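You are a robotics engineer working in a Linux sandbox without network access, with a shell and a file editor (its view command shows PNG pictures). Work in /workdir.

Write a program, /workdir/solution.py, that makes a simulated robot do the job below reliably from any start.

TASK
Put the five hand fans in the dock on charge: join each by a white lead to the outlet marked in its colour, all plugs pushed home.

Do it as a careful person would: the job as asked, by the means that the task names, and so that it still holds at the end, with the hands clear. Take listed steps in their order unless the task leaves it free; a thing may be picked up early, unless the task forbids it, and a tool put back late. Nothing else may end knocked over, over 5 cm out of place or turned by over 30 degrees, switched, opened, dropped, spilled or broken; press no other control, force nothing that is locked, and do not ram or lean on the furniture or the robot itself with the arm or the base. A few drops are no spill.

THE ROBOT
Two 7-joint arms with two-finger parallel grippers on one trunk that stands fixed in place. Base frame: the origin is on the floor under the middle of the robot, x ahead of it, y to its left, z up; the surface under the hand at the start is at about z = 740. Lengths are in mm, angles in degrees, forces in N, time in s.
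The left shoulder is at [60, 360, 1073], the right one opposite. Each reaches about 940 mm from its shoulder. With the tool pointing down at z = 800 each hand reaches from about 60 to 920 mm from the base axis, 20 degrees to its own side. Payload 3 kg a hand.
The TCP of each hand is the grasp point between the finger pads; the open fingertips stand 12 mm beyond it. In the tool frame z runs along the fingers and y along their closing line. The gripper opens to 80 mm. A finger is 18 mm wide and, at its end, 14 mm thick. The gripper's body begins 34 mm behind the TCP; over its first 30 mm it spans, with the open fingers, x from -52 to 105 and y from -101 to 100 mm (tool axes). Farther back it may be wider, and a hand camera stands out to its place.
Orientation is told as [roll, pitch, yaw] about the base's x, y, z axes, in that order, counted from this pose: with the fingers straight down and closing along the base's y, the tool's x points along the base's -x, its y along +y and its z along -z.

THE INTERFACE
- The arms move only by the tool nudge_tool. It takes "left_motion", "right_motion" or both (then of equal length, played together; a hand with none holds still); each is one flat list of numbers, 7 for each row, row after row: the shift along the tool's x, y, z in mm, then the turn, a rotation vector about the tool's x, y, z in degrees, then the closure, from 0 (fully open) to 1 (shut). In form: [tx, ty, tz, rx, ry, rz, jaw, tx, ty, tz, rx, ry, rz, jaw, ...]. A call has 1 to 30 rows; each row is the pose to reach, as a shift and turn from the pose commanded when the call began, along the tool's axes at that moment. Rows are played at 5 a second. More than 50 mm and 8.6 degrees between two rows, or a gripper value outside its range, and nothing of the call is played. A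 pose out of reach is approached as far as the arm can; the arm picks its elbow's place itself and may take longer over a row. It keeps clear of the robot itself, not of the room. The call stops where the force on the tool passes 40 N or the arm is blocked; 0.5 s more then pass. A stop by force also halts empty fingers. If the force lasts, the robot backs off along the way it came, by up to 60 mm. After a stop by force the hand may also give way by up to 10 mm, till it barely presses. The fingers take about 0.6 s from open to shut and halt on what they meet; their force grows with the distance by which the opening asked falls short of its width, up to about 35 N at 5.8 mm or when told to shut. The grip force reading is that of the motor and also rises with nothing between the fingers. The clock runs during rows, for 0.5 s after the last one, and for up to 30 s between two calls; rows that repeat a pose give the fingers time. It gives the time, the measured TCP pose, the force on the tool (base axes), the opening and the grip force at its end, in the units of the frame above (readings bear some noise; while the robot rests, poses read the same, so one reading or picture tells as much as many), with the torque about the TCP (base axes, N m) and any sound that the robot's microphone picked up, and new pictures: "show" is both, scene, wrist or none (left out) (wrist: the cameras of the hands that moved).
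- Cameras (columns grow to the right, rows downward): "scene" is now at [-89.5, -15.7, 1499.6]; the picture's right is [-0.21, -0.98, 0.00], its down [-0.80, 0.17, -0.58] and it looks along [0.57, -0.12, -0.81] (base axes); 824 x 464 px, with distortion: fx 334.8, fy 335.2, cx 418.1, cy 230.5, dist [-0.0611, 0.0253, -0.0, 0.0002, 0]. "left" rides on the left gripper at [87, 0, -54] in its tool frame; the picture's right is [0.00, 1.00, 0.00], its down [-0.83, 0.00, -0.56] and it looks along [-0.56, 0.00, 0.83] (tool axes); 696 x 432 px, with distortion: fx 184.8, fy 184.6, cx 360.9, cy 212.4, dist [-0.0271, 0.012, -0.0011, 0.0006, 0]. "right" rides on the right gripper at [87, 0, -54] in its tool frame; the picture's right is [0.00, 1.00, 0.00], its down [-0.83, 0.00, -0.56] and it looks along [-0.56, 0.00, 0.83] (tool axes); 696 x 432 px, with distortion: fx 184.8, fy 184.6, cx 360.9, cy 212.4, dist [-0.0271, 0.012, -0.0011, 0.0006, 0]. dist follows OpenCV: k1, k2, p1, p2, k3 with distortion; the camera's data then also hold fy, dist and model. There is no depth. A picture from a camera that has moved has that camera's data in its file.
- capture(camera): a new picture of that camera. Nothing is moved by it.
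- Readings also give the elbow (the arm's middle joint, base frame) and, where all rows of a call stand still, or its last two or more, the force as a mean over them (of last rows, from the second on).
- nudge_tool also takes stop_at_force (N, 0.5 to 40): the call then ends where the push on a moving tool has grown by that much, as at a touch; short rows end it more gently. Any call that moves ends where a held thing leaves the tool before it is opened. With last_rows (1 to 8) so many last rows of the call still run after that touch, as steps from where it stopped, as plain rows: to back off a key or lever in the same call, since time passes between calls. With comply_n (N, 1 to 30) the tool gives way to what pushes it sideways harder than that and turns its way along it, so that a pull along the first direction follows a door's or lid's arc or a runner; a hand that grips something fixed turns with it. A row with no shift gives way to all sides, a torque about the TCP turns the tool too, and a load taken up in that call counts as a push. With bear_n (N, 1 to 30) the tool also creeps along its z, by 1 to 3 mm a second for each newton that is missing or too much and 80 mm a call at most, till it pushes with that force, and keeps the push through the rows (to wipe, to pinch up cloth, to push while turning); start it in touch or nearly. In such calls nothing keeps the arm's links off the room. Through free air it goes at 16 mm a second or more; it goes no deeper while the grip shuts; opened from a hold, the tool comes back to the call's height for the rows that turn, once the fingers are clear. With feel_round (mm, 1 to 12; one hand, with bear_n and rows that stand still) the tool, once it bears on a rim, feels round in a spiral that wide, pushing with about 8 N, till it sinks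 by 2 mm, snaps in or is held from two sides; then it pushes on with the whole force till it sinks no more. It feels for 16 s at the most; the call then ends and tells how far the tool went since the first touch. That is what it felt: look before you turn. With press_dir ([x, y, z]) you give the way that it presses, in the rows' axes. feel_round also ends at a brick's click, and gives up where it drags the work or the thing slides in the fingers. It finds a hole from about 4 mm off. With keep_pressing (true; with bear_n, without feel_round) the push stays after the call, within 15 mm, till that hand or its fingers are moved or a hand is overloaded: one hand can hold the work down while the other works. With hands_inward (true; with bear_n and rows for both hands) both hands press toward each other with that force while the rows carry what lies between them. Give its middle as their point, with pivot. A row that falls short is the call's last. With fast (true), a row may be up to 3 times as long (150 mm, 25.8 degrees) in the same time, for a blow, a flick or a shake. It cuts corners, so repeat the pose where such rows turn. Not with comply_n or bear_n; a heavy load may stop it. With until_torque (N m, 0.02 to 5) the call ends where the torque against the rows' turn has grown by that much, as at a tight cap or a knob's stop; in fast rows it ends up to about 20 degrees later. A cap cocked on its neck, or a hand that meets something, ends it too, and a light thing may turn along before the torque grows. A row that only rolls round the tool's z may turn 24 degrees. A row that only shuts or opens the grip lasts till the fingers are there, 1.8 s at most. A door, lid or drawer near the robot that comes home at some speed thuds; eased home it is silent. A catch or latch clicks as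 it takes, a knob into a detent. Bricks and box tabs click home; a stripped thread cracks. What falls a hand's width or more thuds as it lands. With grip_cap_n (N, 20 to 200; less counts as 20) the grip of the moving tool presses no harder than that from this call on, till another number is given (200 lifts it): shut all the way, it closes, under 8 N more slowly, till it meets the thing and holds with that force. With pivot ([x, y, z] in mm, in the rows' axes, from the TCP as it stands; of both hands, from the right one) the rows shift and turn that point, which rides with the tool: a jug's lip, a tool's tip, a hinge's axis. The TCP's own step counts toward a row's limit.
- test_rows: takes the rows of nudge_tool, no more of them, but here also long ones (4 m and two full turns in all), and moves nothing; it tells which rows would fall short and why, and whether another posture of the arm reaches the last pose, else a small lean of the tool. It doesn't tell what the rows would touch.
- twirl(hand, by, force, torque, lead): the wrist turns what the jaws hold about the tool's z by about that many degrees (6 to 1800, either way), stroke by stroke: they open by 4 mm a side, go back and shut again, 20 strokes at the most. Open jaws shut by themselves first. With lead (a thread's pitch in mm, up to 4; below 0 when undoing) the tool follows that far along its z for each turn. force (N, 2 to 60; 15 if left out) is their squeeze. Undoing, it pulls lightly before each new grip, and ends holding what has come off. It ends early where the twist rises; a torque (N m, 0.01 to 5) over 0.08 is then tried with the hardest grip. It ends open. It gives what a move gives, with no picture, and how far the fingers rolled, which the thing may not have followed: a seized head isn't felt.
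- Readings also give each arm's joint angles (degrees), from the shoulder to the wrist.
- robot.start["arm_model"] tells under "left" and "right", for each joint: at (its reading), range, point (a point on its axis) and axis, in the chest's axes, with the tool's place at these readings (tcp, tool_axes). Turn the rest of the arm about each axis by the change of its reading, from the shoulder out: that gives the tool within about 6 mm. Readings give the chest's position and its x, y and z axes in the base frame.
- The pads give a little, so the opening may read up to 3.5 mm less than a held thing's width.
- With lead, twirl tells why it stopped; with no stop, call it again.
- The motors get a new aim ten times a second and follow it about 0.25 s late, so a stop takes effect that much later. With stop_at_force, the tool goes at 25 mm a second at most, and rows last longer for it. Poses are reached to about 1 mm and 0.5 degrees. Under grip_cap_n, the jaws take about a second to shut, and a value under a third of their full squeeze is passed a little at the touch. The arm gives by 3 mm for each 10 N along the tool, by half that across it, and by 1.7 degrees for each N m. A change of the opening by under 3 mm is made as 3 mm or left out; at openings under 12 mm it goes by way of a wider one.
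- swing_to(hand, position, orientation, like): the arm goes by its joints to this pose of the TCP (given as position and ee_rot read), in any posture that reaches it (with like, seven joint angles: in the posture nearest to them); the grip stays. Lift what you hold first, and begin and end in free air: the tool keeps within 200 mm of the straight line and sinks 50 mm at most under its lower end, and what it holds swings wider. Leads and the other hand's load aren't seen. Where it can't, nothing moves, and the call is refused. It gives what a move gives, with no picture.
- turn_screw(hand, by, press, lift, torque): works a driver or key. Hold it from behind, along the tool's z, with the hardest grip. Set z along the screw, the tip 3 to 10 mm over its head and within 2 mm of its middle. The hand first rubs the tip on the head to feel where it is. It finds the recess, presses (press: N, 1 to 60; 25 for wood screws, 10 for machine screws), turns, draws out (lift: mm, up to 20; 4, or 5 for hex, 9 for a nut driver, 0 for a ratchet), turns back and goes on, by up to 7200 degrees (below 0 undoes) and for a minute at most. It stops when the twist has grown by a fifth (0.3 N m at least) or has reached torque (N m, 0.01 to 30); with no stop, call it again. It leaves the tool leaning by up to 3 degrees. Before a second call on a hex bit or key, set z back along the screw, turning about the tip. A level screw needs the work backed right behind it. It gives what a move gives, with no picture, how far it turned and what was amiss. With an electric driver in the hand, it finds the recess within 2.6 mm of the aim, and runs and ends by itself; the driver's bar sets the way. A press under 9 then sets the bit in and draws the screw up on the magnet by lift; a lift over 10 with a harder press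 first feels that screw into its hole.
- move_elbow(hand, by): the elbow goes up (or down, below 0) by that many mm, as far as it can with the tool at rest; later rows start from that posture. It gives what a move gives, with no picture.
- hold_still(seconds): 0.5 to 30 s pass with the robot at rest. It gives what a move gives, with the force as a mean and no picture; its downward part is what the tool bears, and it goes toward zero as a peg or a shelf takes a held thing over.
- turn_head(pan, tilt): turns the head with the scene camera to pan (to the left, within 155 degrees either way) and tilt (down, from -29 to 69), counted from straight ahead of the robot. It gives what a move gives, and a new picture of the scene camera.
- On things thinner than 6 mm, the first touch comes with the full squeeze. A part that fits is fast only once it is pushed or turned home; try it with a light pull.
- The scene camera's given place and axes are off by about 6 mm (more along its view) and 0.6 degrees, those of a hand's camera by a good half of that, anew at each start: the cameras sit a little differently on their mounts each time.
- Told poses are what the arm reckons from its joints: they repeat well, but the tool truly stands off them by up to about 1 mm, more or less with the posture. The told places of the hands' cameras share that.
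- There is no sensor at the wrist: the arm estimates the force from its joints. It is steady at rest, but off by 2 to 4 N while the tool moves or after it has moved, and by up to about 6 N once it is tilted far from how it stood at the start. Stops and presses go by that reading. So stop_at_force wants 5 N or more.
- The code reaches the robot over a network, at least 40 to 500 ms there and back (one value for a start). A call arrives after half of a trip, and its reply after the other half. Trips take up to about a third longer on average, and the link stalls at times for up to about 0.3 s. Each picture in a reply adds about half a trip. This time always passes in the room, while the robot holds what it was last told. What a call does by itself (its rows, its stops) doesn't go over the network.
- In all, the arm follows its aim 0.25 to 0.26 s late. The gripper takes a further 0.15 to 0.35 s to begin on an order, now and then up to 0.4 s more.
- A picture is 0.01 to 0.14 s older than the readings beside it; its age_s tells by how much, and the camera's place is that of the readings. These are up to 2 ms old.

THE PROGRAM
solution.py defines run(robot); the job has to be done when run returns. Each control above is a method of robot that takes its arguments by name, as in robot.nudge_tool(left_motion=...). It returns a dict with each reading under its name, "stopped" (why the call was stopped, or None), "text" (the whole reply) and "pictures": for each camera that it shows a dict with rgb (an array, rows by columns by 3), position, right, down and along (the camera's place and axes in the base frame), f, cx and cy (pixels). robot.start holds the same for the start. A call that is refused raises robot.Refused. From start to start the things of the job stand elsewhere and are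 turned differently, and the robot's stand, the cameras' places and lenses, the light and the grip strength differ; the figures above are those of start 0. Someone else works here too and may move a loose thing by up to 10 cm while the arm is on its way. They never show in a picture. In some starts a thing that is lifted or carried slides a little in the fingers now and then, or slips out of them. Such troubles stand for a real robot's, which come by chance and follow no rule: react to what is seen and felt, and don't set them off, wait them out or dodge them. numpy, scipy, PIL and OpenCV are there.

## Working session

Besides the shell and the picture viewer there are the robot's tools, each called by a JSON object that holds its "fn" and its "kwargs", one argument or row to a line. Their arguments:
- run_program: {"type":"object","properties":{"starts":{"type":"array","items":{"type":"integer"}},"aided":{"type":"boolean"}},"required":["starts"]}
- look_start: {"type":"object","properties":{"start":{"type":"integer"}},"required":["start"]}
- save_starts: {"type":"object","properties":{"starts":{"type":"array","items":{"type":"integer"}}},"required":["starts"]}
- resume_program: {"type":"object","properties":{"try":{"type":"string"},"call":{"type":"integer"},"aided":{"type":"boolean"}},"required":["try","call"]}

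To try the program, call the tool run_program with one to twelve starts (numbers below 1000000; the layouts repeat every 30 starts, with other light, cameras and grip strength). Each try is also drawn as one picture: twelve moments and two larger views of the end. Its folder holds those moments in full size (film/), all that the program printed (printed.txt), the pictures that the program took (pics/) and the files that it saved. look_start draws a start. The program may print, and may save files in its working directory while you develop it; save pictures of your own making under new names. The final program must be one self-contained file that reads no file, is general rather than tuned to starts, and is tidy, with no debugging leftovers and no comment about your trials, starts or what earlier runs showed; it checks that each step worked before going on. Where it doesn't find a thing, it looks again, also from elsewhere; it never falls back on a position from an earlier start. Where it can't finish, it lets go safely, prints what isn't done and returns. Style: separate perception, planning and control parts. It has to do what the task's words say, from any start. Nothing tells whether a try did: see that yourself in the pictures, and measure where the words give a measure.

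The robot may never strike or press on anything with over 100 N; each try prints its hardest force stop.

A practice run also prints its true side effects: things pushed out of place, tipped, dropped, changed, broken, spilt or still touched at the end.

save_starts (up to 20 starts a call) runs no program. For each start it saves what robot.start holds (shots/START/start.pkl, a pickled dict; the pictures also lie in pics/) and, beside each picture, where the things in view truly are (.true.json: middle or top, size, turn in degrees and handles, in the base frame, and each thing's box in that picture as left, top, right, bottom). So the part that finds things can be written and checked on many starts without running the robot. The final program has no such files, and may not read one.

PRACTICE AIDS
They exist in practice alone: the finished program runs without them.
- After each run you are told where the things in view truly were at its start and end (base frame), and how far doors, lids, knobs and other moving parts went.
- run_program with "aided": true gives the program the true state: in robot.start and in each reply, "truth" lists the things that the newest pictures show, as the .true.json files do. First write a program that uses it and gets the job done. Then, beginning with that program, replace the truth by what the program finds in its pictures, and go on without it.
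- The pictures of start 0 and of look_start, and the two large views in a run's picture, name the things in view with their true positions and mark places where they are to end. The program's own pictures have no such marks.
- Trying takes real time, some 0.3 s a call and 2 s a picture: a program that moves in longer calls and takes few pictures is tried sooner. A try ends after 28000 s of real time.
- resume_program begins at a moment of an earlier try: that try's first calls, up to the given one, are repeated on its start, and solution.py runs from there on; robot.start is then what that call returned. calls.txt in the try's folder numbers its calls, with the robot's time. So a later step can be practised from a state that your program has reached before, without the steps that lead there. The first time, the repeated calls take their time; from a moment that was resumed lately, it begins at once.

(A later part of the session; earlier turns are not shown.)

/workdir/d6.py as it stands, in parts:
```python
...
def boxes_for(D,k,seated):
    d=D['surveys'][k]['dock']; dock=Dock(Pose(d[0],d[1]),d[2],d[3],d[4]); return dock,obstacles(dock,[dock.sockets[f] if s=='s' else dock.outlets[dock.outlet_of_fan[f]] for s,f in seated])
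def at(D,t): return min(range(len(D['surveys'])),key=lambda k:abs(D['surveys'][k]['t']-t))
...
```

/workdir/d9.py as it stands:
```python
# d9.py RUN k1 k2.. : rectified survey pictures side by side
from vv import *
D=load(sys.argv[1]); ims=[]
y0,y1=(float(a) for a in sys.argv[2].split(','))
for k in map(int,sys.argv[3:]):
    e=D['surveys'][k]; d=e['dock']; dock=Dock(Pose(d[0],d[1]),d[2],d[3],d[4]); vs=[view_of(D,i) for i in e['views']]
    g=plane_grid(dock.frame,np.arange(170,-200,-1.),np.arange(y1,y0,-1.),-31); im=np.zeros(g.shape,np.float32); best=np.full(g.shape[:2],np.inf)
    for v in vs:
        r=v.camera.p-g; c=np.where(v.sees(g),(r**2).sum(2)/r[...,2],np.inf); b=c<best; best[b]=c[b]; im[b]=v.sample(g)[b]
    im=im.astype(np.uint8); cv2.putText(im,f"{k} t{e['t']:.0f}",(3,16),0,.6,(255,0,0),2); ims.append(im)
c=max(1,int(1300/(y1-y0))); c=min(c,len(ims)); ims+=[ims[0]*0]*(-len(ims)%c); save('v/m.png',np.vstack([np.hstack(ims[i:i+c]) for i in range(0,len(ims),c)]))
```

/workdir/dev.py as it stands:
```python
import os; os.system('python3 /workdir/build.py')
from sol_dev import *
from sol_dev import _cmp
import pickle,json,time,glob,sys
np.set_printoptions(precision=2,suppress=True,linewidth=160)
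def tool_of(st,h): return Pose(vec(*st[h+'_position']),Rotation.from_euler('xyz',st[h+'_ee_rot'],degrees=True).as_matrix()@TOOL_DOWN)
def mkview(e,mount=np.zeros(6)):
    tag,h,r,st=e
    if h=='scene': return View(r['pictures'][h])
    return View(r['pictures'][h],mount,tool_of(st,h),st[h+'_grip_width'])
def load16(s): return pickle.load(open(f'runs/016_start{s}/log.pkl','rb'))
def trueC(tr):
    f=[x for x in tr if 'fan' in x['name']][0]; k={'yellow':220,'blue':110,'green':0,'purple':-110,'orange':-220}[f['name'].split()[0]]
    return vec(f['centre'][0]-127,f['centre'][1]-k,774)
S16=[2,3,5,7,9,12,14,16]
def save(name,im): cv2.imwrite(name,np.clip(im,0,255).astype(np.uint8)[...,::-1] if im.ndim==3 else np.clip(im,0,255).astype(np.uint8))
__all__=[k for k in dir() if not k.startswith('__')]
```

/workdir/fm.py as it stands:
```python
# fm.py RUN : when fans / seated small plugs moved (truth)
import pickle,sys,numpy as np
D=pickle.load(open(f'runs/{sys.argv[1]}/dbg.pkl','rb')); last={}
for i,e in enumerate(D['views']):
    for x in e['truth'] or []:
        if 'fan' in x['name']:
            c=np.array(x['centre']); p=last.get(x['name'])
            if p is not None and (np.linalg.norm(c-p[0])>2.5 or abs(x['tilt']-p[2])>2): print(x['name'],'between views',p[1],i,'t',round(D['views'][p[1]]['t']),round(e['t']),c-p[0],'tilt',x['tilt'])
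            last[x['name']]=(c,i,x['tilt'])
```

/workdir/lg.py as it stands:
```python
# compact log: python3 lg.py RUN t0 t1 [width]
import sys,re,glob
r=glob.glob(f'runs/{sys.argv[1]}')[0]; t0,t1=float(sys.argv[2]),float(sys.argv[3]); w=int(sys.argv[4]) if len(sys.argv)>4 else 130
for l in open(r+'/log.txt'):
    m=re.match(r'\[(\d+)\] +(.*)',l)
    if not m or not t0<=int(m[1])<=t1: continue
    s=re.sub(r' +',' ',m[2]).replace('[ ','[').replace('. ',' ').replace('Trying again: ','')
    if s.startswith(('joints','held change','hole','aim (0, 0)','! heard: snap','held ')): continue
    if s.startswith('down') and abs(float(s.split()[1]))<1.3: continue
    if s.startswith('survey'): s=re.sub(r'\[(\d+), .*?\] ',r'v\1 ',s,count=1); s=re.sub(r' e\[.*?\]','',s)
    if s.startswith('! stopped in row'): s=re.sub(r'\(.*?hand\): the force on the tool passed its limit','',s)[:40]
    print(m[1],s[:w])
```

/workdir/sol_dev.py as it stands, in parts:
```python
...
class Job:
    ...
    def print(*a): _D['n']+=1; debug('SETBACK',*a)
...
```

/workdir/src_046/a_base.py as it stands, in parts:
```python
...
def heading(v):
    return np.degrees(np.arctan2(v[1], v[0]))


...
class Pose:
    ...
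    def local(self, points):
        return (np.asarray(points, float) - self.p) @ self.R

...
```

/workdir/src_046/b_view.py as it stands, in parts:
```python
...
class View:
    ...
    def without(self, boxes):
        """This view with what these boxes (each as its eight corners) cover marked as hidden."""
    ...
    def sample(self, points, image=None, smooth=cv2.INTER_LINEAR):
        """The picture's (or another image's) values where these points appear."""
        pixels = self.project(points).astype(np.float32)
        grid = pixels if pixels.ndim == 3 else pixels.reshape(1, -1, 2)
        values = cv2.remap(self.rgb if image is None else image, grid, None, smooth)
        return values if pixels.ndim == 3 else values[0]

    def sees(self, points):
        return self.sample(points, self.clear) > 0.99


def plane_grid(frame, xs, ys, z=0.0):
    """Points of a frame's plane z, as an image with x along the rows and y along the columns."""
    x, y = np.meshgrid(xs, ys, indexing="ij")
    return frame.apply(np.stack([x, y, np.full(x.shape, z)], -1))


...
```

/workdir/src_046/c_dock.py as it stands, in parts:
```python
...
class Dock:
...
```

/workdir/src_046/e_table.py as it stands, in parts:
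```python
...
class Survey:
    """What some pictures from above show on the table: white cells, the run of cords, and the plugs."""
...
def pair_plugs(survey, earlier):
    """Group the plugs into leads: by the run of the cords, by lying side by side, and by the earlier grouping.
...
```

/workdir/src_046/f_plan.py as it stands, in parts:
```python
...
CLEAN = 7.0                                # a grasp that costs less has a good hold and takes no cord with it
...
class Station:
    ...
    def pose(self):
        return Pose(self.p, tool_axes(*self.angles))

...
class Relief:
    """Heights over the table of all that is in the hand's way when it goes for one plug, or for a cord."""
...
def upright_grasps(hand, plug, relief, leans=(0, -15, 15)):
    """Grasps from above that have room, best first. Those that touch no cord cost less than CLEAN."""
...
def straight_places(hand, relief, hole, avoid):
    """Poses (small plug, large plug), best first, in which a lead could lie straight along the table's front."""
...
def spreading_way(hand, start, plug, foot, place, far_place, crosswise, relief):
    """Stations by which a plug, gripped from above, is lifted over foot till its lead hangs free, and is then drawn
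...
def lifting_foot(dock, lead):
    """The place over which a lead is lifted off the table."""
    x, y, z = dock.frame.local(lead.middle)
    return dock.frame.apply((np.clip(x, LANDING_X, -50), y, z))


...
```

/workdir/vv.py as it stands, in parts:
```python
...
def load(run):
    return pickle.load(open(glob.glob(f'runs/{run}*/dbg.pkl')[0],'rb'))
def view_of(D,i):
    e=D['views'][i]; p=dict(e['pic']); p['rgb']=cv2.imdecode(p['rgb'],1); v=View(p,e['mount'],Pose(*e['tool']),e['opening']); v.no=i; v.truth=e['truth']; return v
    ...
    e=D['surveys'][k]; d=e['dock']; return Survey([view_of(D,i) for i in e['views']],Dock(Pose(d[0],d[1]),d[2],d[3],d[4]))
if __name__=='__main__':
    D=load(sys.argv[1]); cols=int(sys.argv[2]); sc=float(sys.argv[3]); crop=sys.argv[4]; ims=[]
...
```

```bash
cd /workdir; for s in 26 27 28 29; do python3 fm.py 047_start$s; done; grep "FAN\|SETB\|spread\|haul\|carry\|scrape\|transfer\|heard\|stands\|final\|stopped" runs/047_start26/log.txt | grep -v "heard: snap" | cut -c1-135 | head -80; python3 lg.py 047_start27 1000 1330 170 | tail -42
```

```text
blue hand fan between views 125 128 t 1009 1050 [ 23. -11.   6.] tilt 1
blue hand fan between views 334 342 t 2644 2700 [-2.  8. -3.] tilt 3
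[76] FAN 2 -168.0
[107] carry small 0.0 [327.7  74.1 752.9] [62.9  0.   0. ] [287.8  -5.4 743.5] -105.0
[154] carry small 0.0 [307.1  -6.1 752.9] [58.4  0.   0. ] [317.8 -35.4 743.5] -105.0
[199] spread large 0.0 [63.7  0.   0. ] [90.  0.  0.] [ 339.8 -395.4  743.5] [339.8 -10.4 744.2]
[287] transfer 0 4 [-130.   -0.  -34.]
[345] carry large 0.0 [313.9  35.7 752.9] [18.1  0.   0. ] [277.8  39.6 744.2] 15.0
[384] transfer 0 6 [-130.   50.  -34.]
[413] FAN 1 -168.0
[451] transfer 0 4 [-130.  143.  -34.]
[512] carry large 0.0 [339.6 168.  753.3] [-166.4    0.     0. ] [277.5 175.1 744.6] -30.0
[539] stopped out of reach [ 2.  -0.4 -1.3]
[539] SETBACK Trying again: the left arm didn't get through.
[570] scrape large [316.8 199.9 761.3] [-97.7  30.    0. ] [ 1.9 13.9 -0. ]
[636] transfer 0 6 [-130.   77.  -34.]
[676] FAN 3 -168.0
[714] transfer 0 4 [-130.  -142.9  -34. ]
[771] carry large 0.0 [ 335.5 -143.3  755.4] [7.4 0.  0. ] [277.8   9.6 744.2] -15.0
[822] carry large 0.0 [283.3   7.3 752.9] [-32.2   0.    0. ] [277.8 -20.4 744.2] -15.0
[860] transfer 0 6 [-130. -127.  -34.]
[886] FAN 0 -168.0
[902] carry small 0.0 [294.7 166.2 754.6] [7.8 0.  0. ] [307.5 235.1 743.9] -0.0
[948] carry small 0.0 [309.1 234.  754.5] [-4.5  0.   0. ] [277.5 175.1 743.9] -0.0
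[998] spread large 0.0 [3.4 0.  0. ] [90.  0.  0.] [319.5 265.1 743.9] [ 319.4 -119.9  744.6]
[1025]    ! heard: pop
[1054] carry small 2.5 [379.2 256.9 753.3] [-144.5    0.     0. ] [367.5 280.1 743.9] -105.0
[1108] carry small 0.0 [360.9 267.5 755.9] [-141.4    0.     0. ] [397.5 280.1 743.9] -105.0
[1144] transfer 0 4 [-130.   270.1  -34. ]
[1200] scrape large [353.6 171.4 761.3] [17.4 30.   0. ] [-13.4  -4.2  -0. ]
[1246] scrape large [337.9 171.1 761.3] [22.1 30.   0. ] [-13.   -5.3  -0. ]
[1286] scrape large [323.8 165.1 761.3] [29.4 30.   0. ] [-12.2  -6.9  -0. ]
[1325] haul 20.0 6.58 [332.5 127.4 757.8] -4.14 [326.5 280.1 744.6] -15.0
[1384] haul 25.0 2.72 [363.2 260.4 756.6] -35.95 [296.5 160.1 744.6] 75.0
[1441] scrape large [274.2 194.9 770.7] [122.2  18.    0. ] [  7.5 -11.9  -0. ]
[1484] carry small 2.7 [321.3 170.5 756.5] [40.4 15.   0. ] [307.5 250.1 743.9] 30.0
[1505] SETBACK Trying again: the small plug is no longer where it was.
[1522] carry large 0.0 [284.5 158.7 755.8] [-171.    0.    0.] [287.6 370.1 744.6] -30.0
[1554] stopped out of reach [-0.1 -0.6 -0.7]
[1554] SETBACK Trying again: the left arm didn't get through.
[1589] SETBACK Trying again: the large plug can't be got at.
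[1623] haul 75.0 12.04 [362.6 201.6 766.4] 2.22 [326.7 249.6 744.2] -30.0
[1654]    ! heard: pop
[1666]    ! heard: thud
[1702] SETBACK Trying again: the large plug can't be got at.
[1747] haul 70.0 8.37 [411.1 258.6 764.3] 93.71 [326.7 249.6 744.2] -30.0
[1800] haul 75.0 13.64 [355.8 200.  751.7] 81.76 [326.7 249.6 744.2] -30.0
[1882] haul 65.0 19.1 [430.8 238.3 762.4] 47.5 [316.7 264.6 744.2] 15.0
[1918] FAN 4 -168.0
[1933] carry small 1.5 [ 415.9 -155.2  752.9] [-69.6   0.    0. ] [ 327.8 -170.4  743.5] -75.0
[1967] transfer 0 4 [-130. -220.  -34.]
[2027] haul 10.0 2.6 [ 367.9 -218.2  752.9] -4.76 [296.8 -80.4 744.2] -75.0
[2104] transfer 0 6 [-130.   -58.5  -34. ]
[2145] final 272
[2145]   stands large 0.13
[2145] SETBACK The large plug of fan 2 from the left has come out.
[2176] FAN 1 -168.0
[2207] carry small 1.0 [330.2 277.3 754.6] [-57.4   0.    0. ] [337.6 370.1 743.9] -60.0
[2281] transfer 0 6 [-130.  117.  -34.]
[2320] FAN 0 -168.0
[2339] scrape large [355.6 205.6 761.3] [-9.1 30.   0. ] [-13.8   2.2  -0. ]
[2379] scrape large [355.3 205.8 761.3] [-8. 30.  0.] [-13.9   2.   -0. ]
[2423] scrape large [339.8 208.8 761. ] [ 3.5 24.   0. ] [-22.   -1.4  -0. ]
[2467] haul 15.0 1.92 [315.1 171.1 755.3] -45.78 [336.5 250.1 744.6] -30.0
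[2538] transfer 0 6 [-130.    58.5  -34. ]
[2617] SETBACK Trying again: the large plug didn't go into its hole.
[2652] haul 10.0 5.36 [484.8 165.2 798.7] -43.2 [336.5 190.1 744.6] 90.0
[2724] transfer 0 6 [-130.    58.5  -34. ]
[2764] final 352
1018 survey 12 v112 2 plugs; 
1018 leads *[-1,-141 -74,-128 d27c]
1018 leaning False 0.01 -0.0 0.51
1038 cord [[6.0, -165.0, -30.0], [15.0, -194.0, -30.0], [20.0, -223.0, -30.0], [17.0, -253.0, -30.0], [10.0, -282.0, -30.0]] 0.94
1038 SETBACK the small plug can't be got at.
1048 ! right hand out of reach, approached as far as the arm can: row 7 (row 7: the arm is stretched; short by 39.0 mm and 5.0 degrees)
1060 survey 13 v122 2 plugs; 
1060 leads *[-1,-140 -73,-128 d25c]
1060 leaning False 0.01 -0.01 0.5
1079 cord [[6.0, -164.0, -30.0], [14.0, -193.0, -30.0], [19.0, -223.0, -30.0], [18.0, -253.0, -30.0], [10.0, -282.0, -30.0]] 0.95
1079 SETBACK the small plug can't be got at.
1103 ! left hand out of reach, approached as far as the arm can: row 3 (row 3: the arm is stretched; short by 5.0 mm and 0.0 degrees)
1103 survey 14 v133 2 plugs; 
1103 leads *[-1,-139 -73,-127 d27c]
1114 ! left hand out of reach, approached as far as the arm can: row 3 (row 3: the arm is stretched; short by 10.0 mm and 3.0 degrees)
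1122 cord [[6.0, -163.0, -30.0], [14.0, -192.0, -26.0], [19.0, -221.0, -27.0], [17.0, -251.0, -29.0], [10.0, -280.0, -29.0]] 0.9
1122 leaning False 0.01 0.01 0.5
1128 ! left hand out of reach, approached as far as the arm can: row 3 (row 3: the arm is stretched; short by 10.0 mm and 3.0 degrees)
1135 cord [[6.0, -163.0, -30.0], [15.0, -192.0, -31.0], [20.0, -221.0, -31.0], [18.0, -251.0, -31.0], [10.0, -280.0, -31.0]] 0.9
1135 SETBACK the small plug can't be got at.
1145 ! left hand out of reach, approached as far as the arm can: row 6 (row 6: the arm is stretched; short by 13.0 mm and 2.0 degrees)
1158 survey 15 v149 2 plugs; 
1158 leads *[-1,-139 -73,-127 d28c]
1171 ! left hand out of reach, approached as far as the arm can: row 3 (row 3: the arm is stretched; short by 10.0 mm and 3.0 degrees)
1179 cord [[6.0, -163.0, -30.0], [15.0, -192.0, -32.0], [19.0, -221.0, -31.0], [18.0, -251.0, -29.0], [10.0, -280.0, -29.0]] 0.89
1179 leaning False 0.0 0.0 0.5
1184 ! left hand out of reach, approached as far as the arm can: row 3 (row 3: the arm is stretched; short by 10.0 mm and 3.0 degrees)
1192 cord [[6.0, -163.0, -30.0], [16.0, -192.0, -30.0], [20.0, -221.0, -30.0], [18.0, -251.0, -30.0], [10.0, -280.0, -30.0]] 0.89
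1192 SETBACK the small plug can't be got at.
1217 ! right hand out of reach, approached as far as the arm can: row 4 (row 4: the arm is stretched; short by 15.0 mm and 0.0 degrees)
1217 survey 16 v165 2 plugs; 
1217 leads *[-1,-141 -73,-128 d26c]
1236 cord [[6.0, -165.0, -30.0], [15.0, -194.0, -30.0], [20.0, -223.0, -30.0], [17.0, -253.0, -30.0], [11.0, -282.0, -31.0]] 0.95
1236 leaning False 0.01 -0.01 0.48
1249 cord [[6.0, -165.0, -30.0], [14.0, -194.0, -30.0], [19.0, -224.0, -30.0], [17.0, -253.0, -30.0], [10.0, -282.0, -30.0]] 0.95
1249 SETBACK the small plug can't be got at.
1267 final 185
1306 survey 17 v186 2 plugs; 
1306 FAN 4 -168.0
```

```bash
cd /workdir; cat > d21.py <<'EOF'
from d6 import *
D=load('047_start27'); k=at(D,1018); seated=[(s,f) for s in 'sl' for f in (0,1,2,3)]; hand='right'
dock,b=boxes_for(D,k,seated); dock.edge=-168; S=Survey([view_of(D,i) for i in D['surveys'][k]['views']],dock,b); L=pair_plugs(S,[])
lead=L[0]; print([dock.frame.local(p.pose.p) for p in lead.plugs])
t=time.time(); R=Relief(S,L).without(lead.plugs,lead.cord); P=straight_places(hand,R,dock.sockets[4],[]); print(time.time()-t)
for s,l in P: print(dock.frame.local(s.p),heading(s.R[:,0]),dock.frame.local(l.p),heading(l.R[:,0]))
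plug=lead.large; G=[g for g in upright_grasps(hand,plug,Relief(S,L,plug)) if g.cost<CLEAN]; print(len(G),G[0].cost,G[0].station)
for st in spreading_way(hand,G[0].station,plug,lifting_foot(dock,lead),P[0][1],P[0][0],False,R): print(st.p,st.angles)
EOF
python3 d21.py; python3 d9.py 047_start27 -450,50 12 >/dev/null; cp v/m.png v/a.png;  python3 d9.py 047_start26 -50,450 0 7 8 9 13 14 15 16 17 18 >/dev/null; grep " survey" runs/047_start26/log.txt | cut -c1-18 | head -22 | tr '\n' ' '
```

```text
[array([  -1.56, -141.33,  -29.75]), array([ -74.01, -128.51,  -29.01])]
0.09258008003234863
[-110.   -225.    -30.25] -90.12087550525358 [-110.   160.   -29.5] 89.87912449474643
[-120.   -225.    -30.25] -90.12087550525358 [-120.   160.   -29.5] 89.87912449474643
[-120.   -210.    -30.25] -90.12087550525358 [-120.   175.   -29.5] 89.87912449474643
[ -90.   -225.    -30.25] -90.12087550525358 [-90.  160.  -29.5] 89.87912449474643
[-110.    210.    -30.25] 89.87912449474643 [-110.  -175.   -29.5] -90.12087550525357
[-90.   210.   -30.25] 89.87912449474643 [ -90.  -175.   -29.5] -90.12087550525357
[-100.    225.    -30.25] 89.87912449474643 [-100.  -160.   -29.5] -90.12087550525357
[-80.   225.   -30.25] 89.87912449474643 [ -80.  -160.   -29.5] -90.12087550525357
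[76] survey 0 [5,  [107] survey 1 [18 [154] survey 2 [24 [199] survey 3 [30 [264] survey 4 [36 [345] survey 5 [45 [433] survey 6 [54 [512] survey 7 [62 [570] survey 8 [68 [615] survey 9 [74 [697] survey 10 [8 [771] survey 11 [9 [822] survey 12 [9 [902] survey 13 [1 [948] survey 14 [1 [998] survey 15 [1 [1054] survey 16 [ [1108] survey 17 [ [1200] survey 18 [ [1246] survey 19 [ [1286] survey 20 [ [1325] survey 21 [ Traceback (most recent call last):
  File "/workdir/d21.py", line 7, in <module>
    plug=lead.large; G=[g for g in upright_grasps(hand,plug,Relief(S,L,plug)) if g.cost<CLEAN]; print(len(G),G[0].cost,G[0].station)
                                                                                                             ~^^^
IndexError: list index out of range
```

View /workdir/v/m.png

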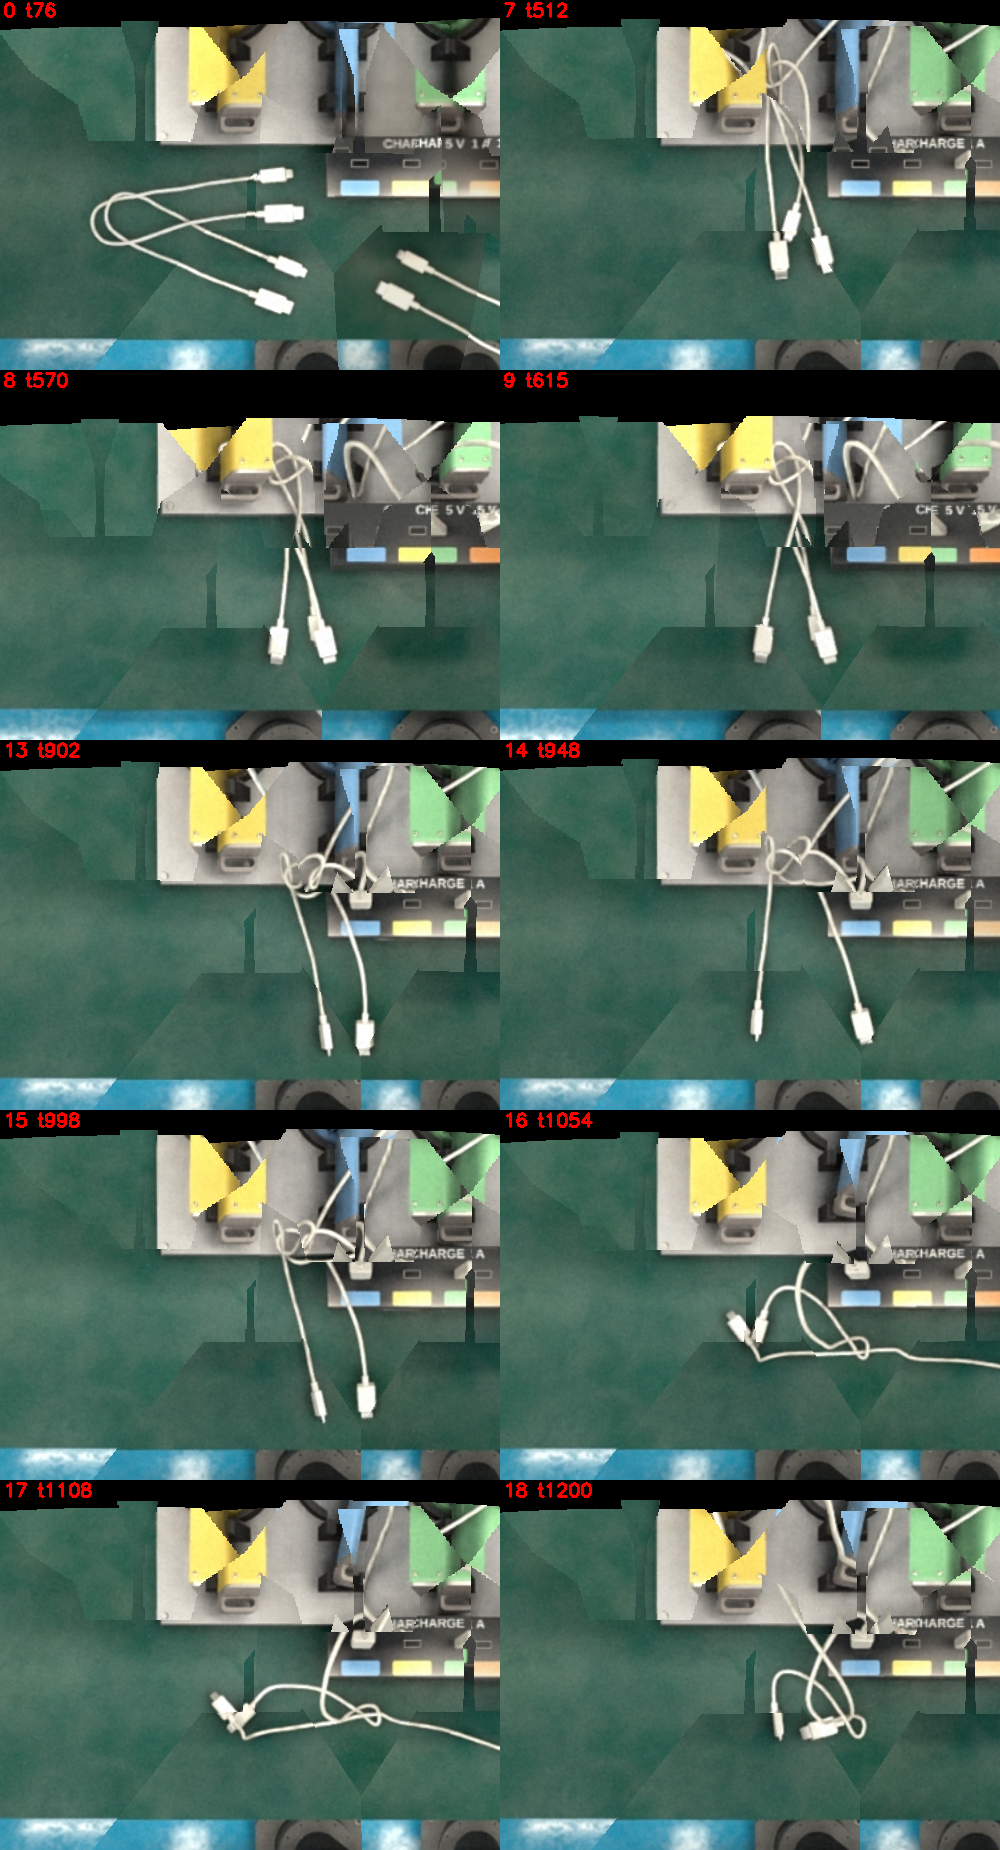

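```bash
cd /workdir; ls -d runs/*_start0 runs/*_start15 runs/*_start18 runs/*_start13| tr '\n' ' '; cat > d22.py <<'EOF'
from vv import *
def sheet(run,k,y0,y1,x0=-190,x1=50,s=0.6):
    D=load(run); e=D['surveys'][k]; d=e['dock']; dock=Dock(Pose(d[0],d[1]),d[2],d[3],d[4]); vs=[view_of(D,i) for i in e['views']]
    g=plane_grid(dock.frame,np.arange(x1,x0,-s),np.arange(y1,y0,-s),-31); im=np.zeros(g.shape,np.float32); best=np.full(g.shape[:2],np.inf)
    for v in vs:
        r=v.camera.p-g; c=np.where(v.sees(g),(r**2).sum(2)/r[...,2],np.inf); b=c<best; best[b]=c[b]; im[b]=v.sample(g)[b]
    im=im.astype(np.uint8); cv2.putText(im,f"{run} {k}",(3,16),0,.6,(255,0,0),2); return im
if __name__=='__main__':
    ims=[sheet(r,int(k),float(y)-150,float(y)+150) for r,k,y in (a.split(',') for a in sys.argv[1:])]
    c=min(3,len(ims)); ims+=[ims[0]*0]*(-len(ims)%c); save('v/m.png',np.vstack([np.hstack(ims[i:i+c]) for i in range(0,len(ims),c)]))
EOF
python3 d22.py 047_start27,12,-230 037_start15,0,260 037_start15,0,0 037_start15,0,-260 037_start0,0,260 037_start0,0,-260 046_start21,0,260 040_start13,0,260 040_start13,0,-260
```

```text
runs/019_start15 runs/020_start15 runs/024_start0 runs/024_start15 runs/031_start0 runs/031_start15 runs/032_start0 runs/032_start15 runs/035_start0 runs/035_start13 runs/035_start15 runs/037_start0 runs/037_start13 runs/037_start15 runs/038_start13 runs/040_start13 runs/043_start13 ls: cannot access 'runs/*_start18': No such file or directory
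```

View /workdir/v/m.png

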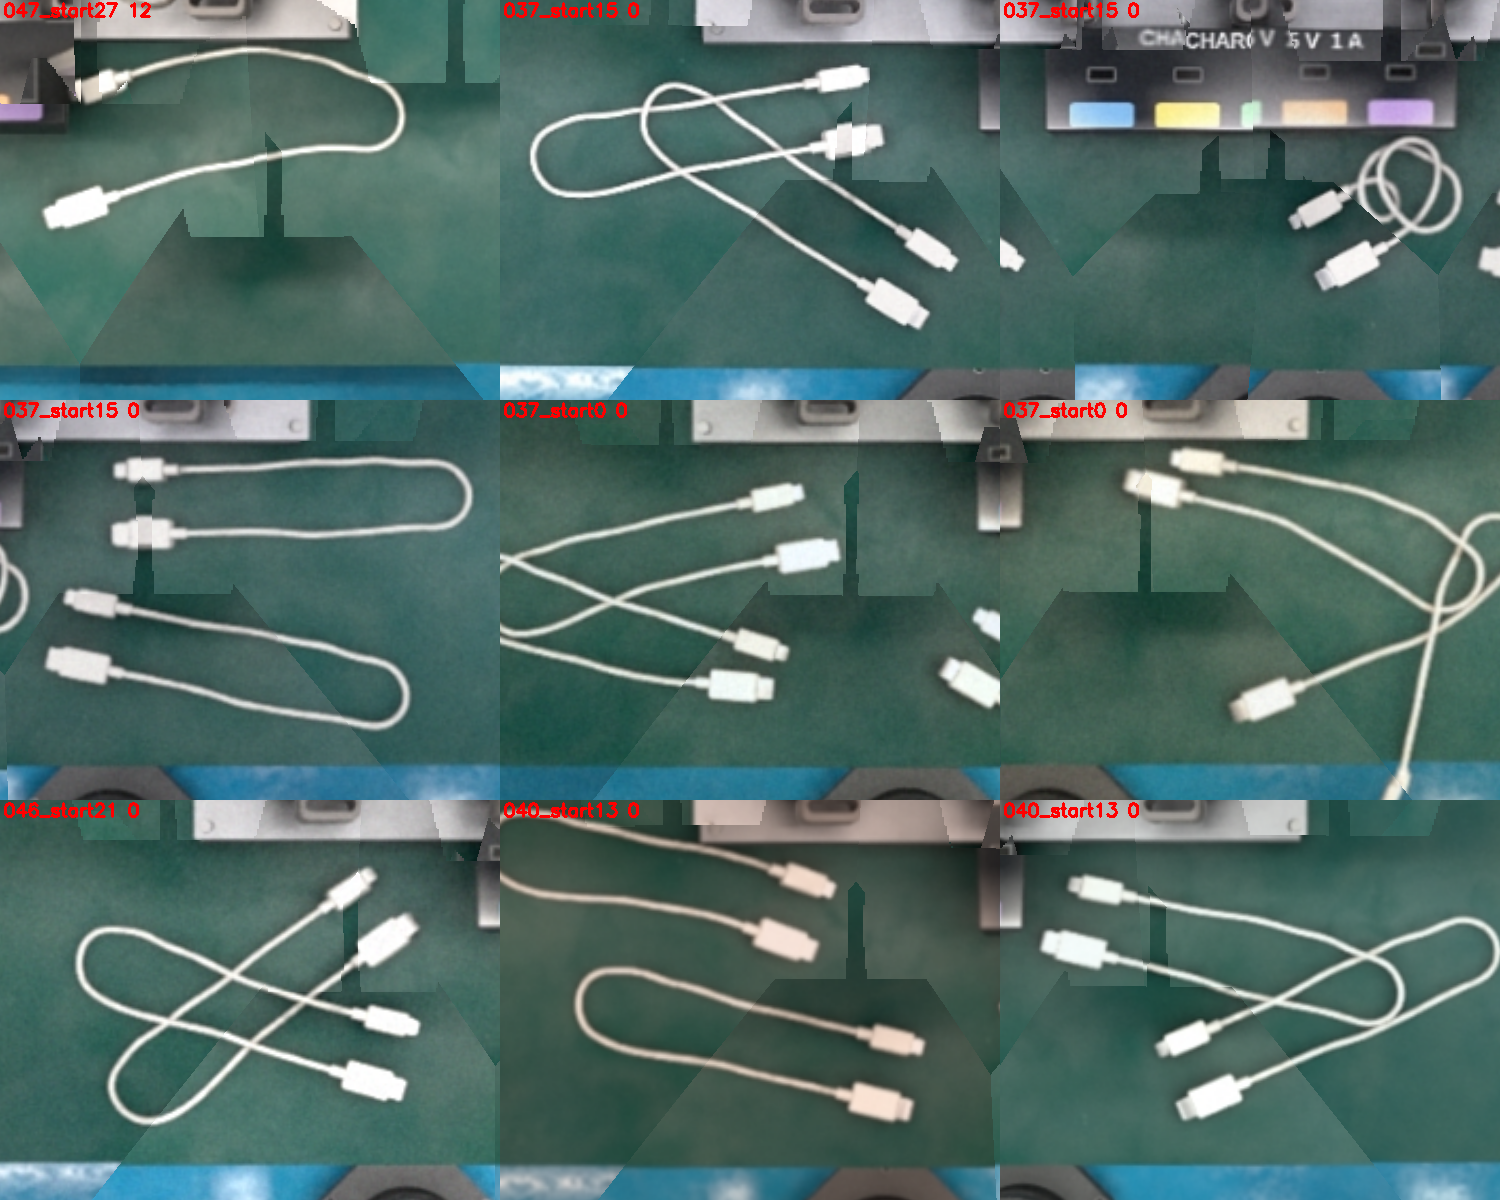

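```bash
cd /workdir && wc -l src/*.py && ls
```

```text
   149 src/a_base.py
    82 src/b_view.py
   166 src/c_dock.py
   208 src/d_plug.py
   249 src/e_table.py
    90 src/e_trail.py
   479 src/f_plan.py
   167 src/g_ctl.py
   679 src/h_job.py
  2269 total
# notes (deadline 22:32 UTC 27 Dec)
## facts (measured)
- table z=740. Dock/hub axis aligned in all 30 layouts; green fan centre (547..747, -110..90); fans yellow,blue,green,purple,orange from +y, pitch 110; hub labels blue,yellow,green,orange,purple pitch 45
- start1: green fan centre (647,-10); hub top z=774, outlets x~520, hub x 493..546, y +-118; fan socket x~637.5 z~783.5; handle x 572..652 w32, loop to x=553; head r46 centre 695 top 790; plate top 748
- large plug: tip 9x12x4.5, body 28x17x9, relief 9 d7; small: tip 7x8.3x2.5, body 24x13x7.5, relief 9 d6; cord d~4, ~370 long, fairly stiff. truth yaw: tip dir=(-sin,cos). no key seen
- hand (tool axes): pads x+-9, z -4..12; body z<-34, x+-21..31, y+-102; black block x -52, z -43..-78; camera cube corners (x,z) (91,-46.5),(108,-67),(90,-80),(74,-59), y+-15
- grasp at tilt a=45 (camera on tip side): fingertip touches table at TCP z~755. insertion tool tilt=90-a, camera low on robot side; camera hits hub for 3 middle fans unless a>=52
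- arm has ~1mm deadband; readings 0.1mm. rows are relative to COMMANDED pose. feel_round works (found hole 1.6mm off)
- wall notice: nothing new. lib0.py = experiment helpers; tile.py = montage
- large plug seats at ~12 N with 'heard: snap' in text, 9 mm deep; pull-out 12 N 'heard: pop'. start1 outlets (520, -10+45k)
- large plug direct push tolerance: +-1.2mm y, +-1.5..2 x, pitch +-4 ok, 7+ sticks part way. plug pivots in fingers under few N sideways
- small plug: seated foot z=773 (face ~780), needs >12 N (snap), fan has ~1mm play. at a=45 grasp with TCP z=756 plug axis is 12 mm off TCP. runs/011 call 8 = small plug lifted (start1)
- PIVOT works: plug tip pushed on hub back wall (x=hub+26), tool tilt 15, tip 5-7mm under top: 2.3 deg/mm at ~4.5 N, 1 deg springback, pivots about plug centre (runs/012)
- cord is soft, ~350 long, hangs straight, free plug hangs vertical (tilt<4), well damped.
## mid-air two-handed grasp TRIED AND DROPPED (block pushes cord, plug swings, low contrast)
## PLAN (single arm per plug, lead by lead, small plug first)
 calibrate wrist cams on hub labels/rims (multi view); survey from above; pair plugs by orientation-lifted Dijkstra + memory;
 tilted grasp a=45 if collision-free else RELAY (vertical grasp, lay in clear spot, regrasp); topple on-edge plugs with finger sweep; pivot on hub wall for 3 middle fans (a>=57);
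 measure in hand; insert (direct, then feel_round, wiggle), 'snap' = ok, push on to ~20 N; watch 'pop'. Middle lead first (hand body hits hub plugs). lib1.py = two-arm motion helper (Two, ori)
a1.py
a2.py
build.py
cal16.pkl
d1.py
d10.py
d11.py
d12.py
d13.py
d14.py
d15.py
d16.py
d2.py
d20.py
d21.py
d22.py
d3.py
d4.py
d5.py
d6.py
d7.py
d8.py
d9.py
dbg.py
dev.py
e1.py
e2.py
e3.py
e4.py
e5.py
e6.py
e7.py
e8.py
e9.py
ed.py
exp1.py
fm.py
kin.py
lg.py
lib0.py
lib1.py
mont.py
pics
res.py
runs
sc.py
shots
sol_dev.py
solution.py
src
src_023
src_031
src_031b
src_036
src_040
src_044
src_045
src_046
st1.py
st2.py
st3.py
start0
t_cal.py
t_cord.py
t_dock.py
t_fin.py
t_geo.py
t_id.py
t_pitch.py
t_plug.py
t_stand.py
t_sur.py
t_teth.py
tile.py
v
vv.py
x1.py
x2.py
x3.py
```

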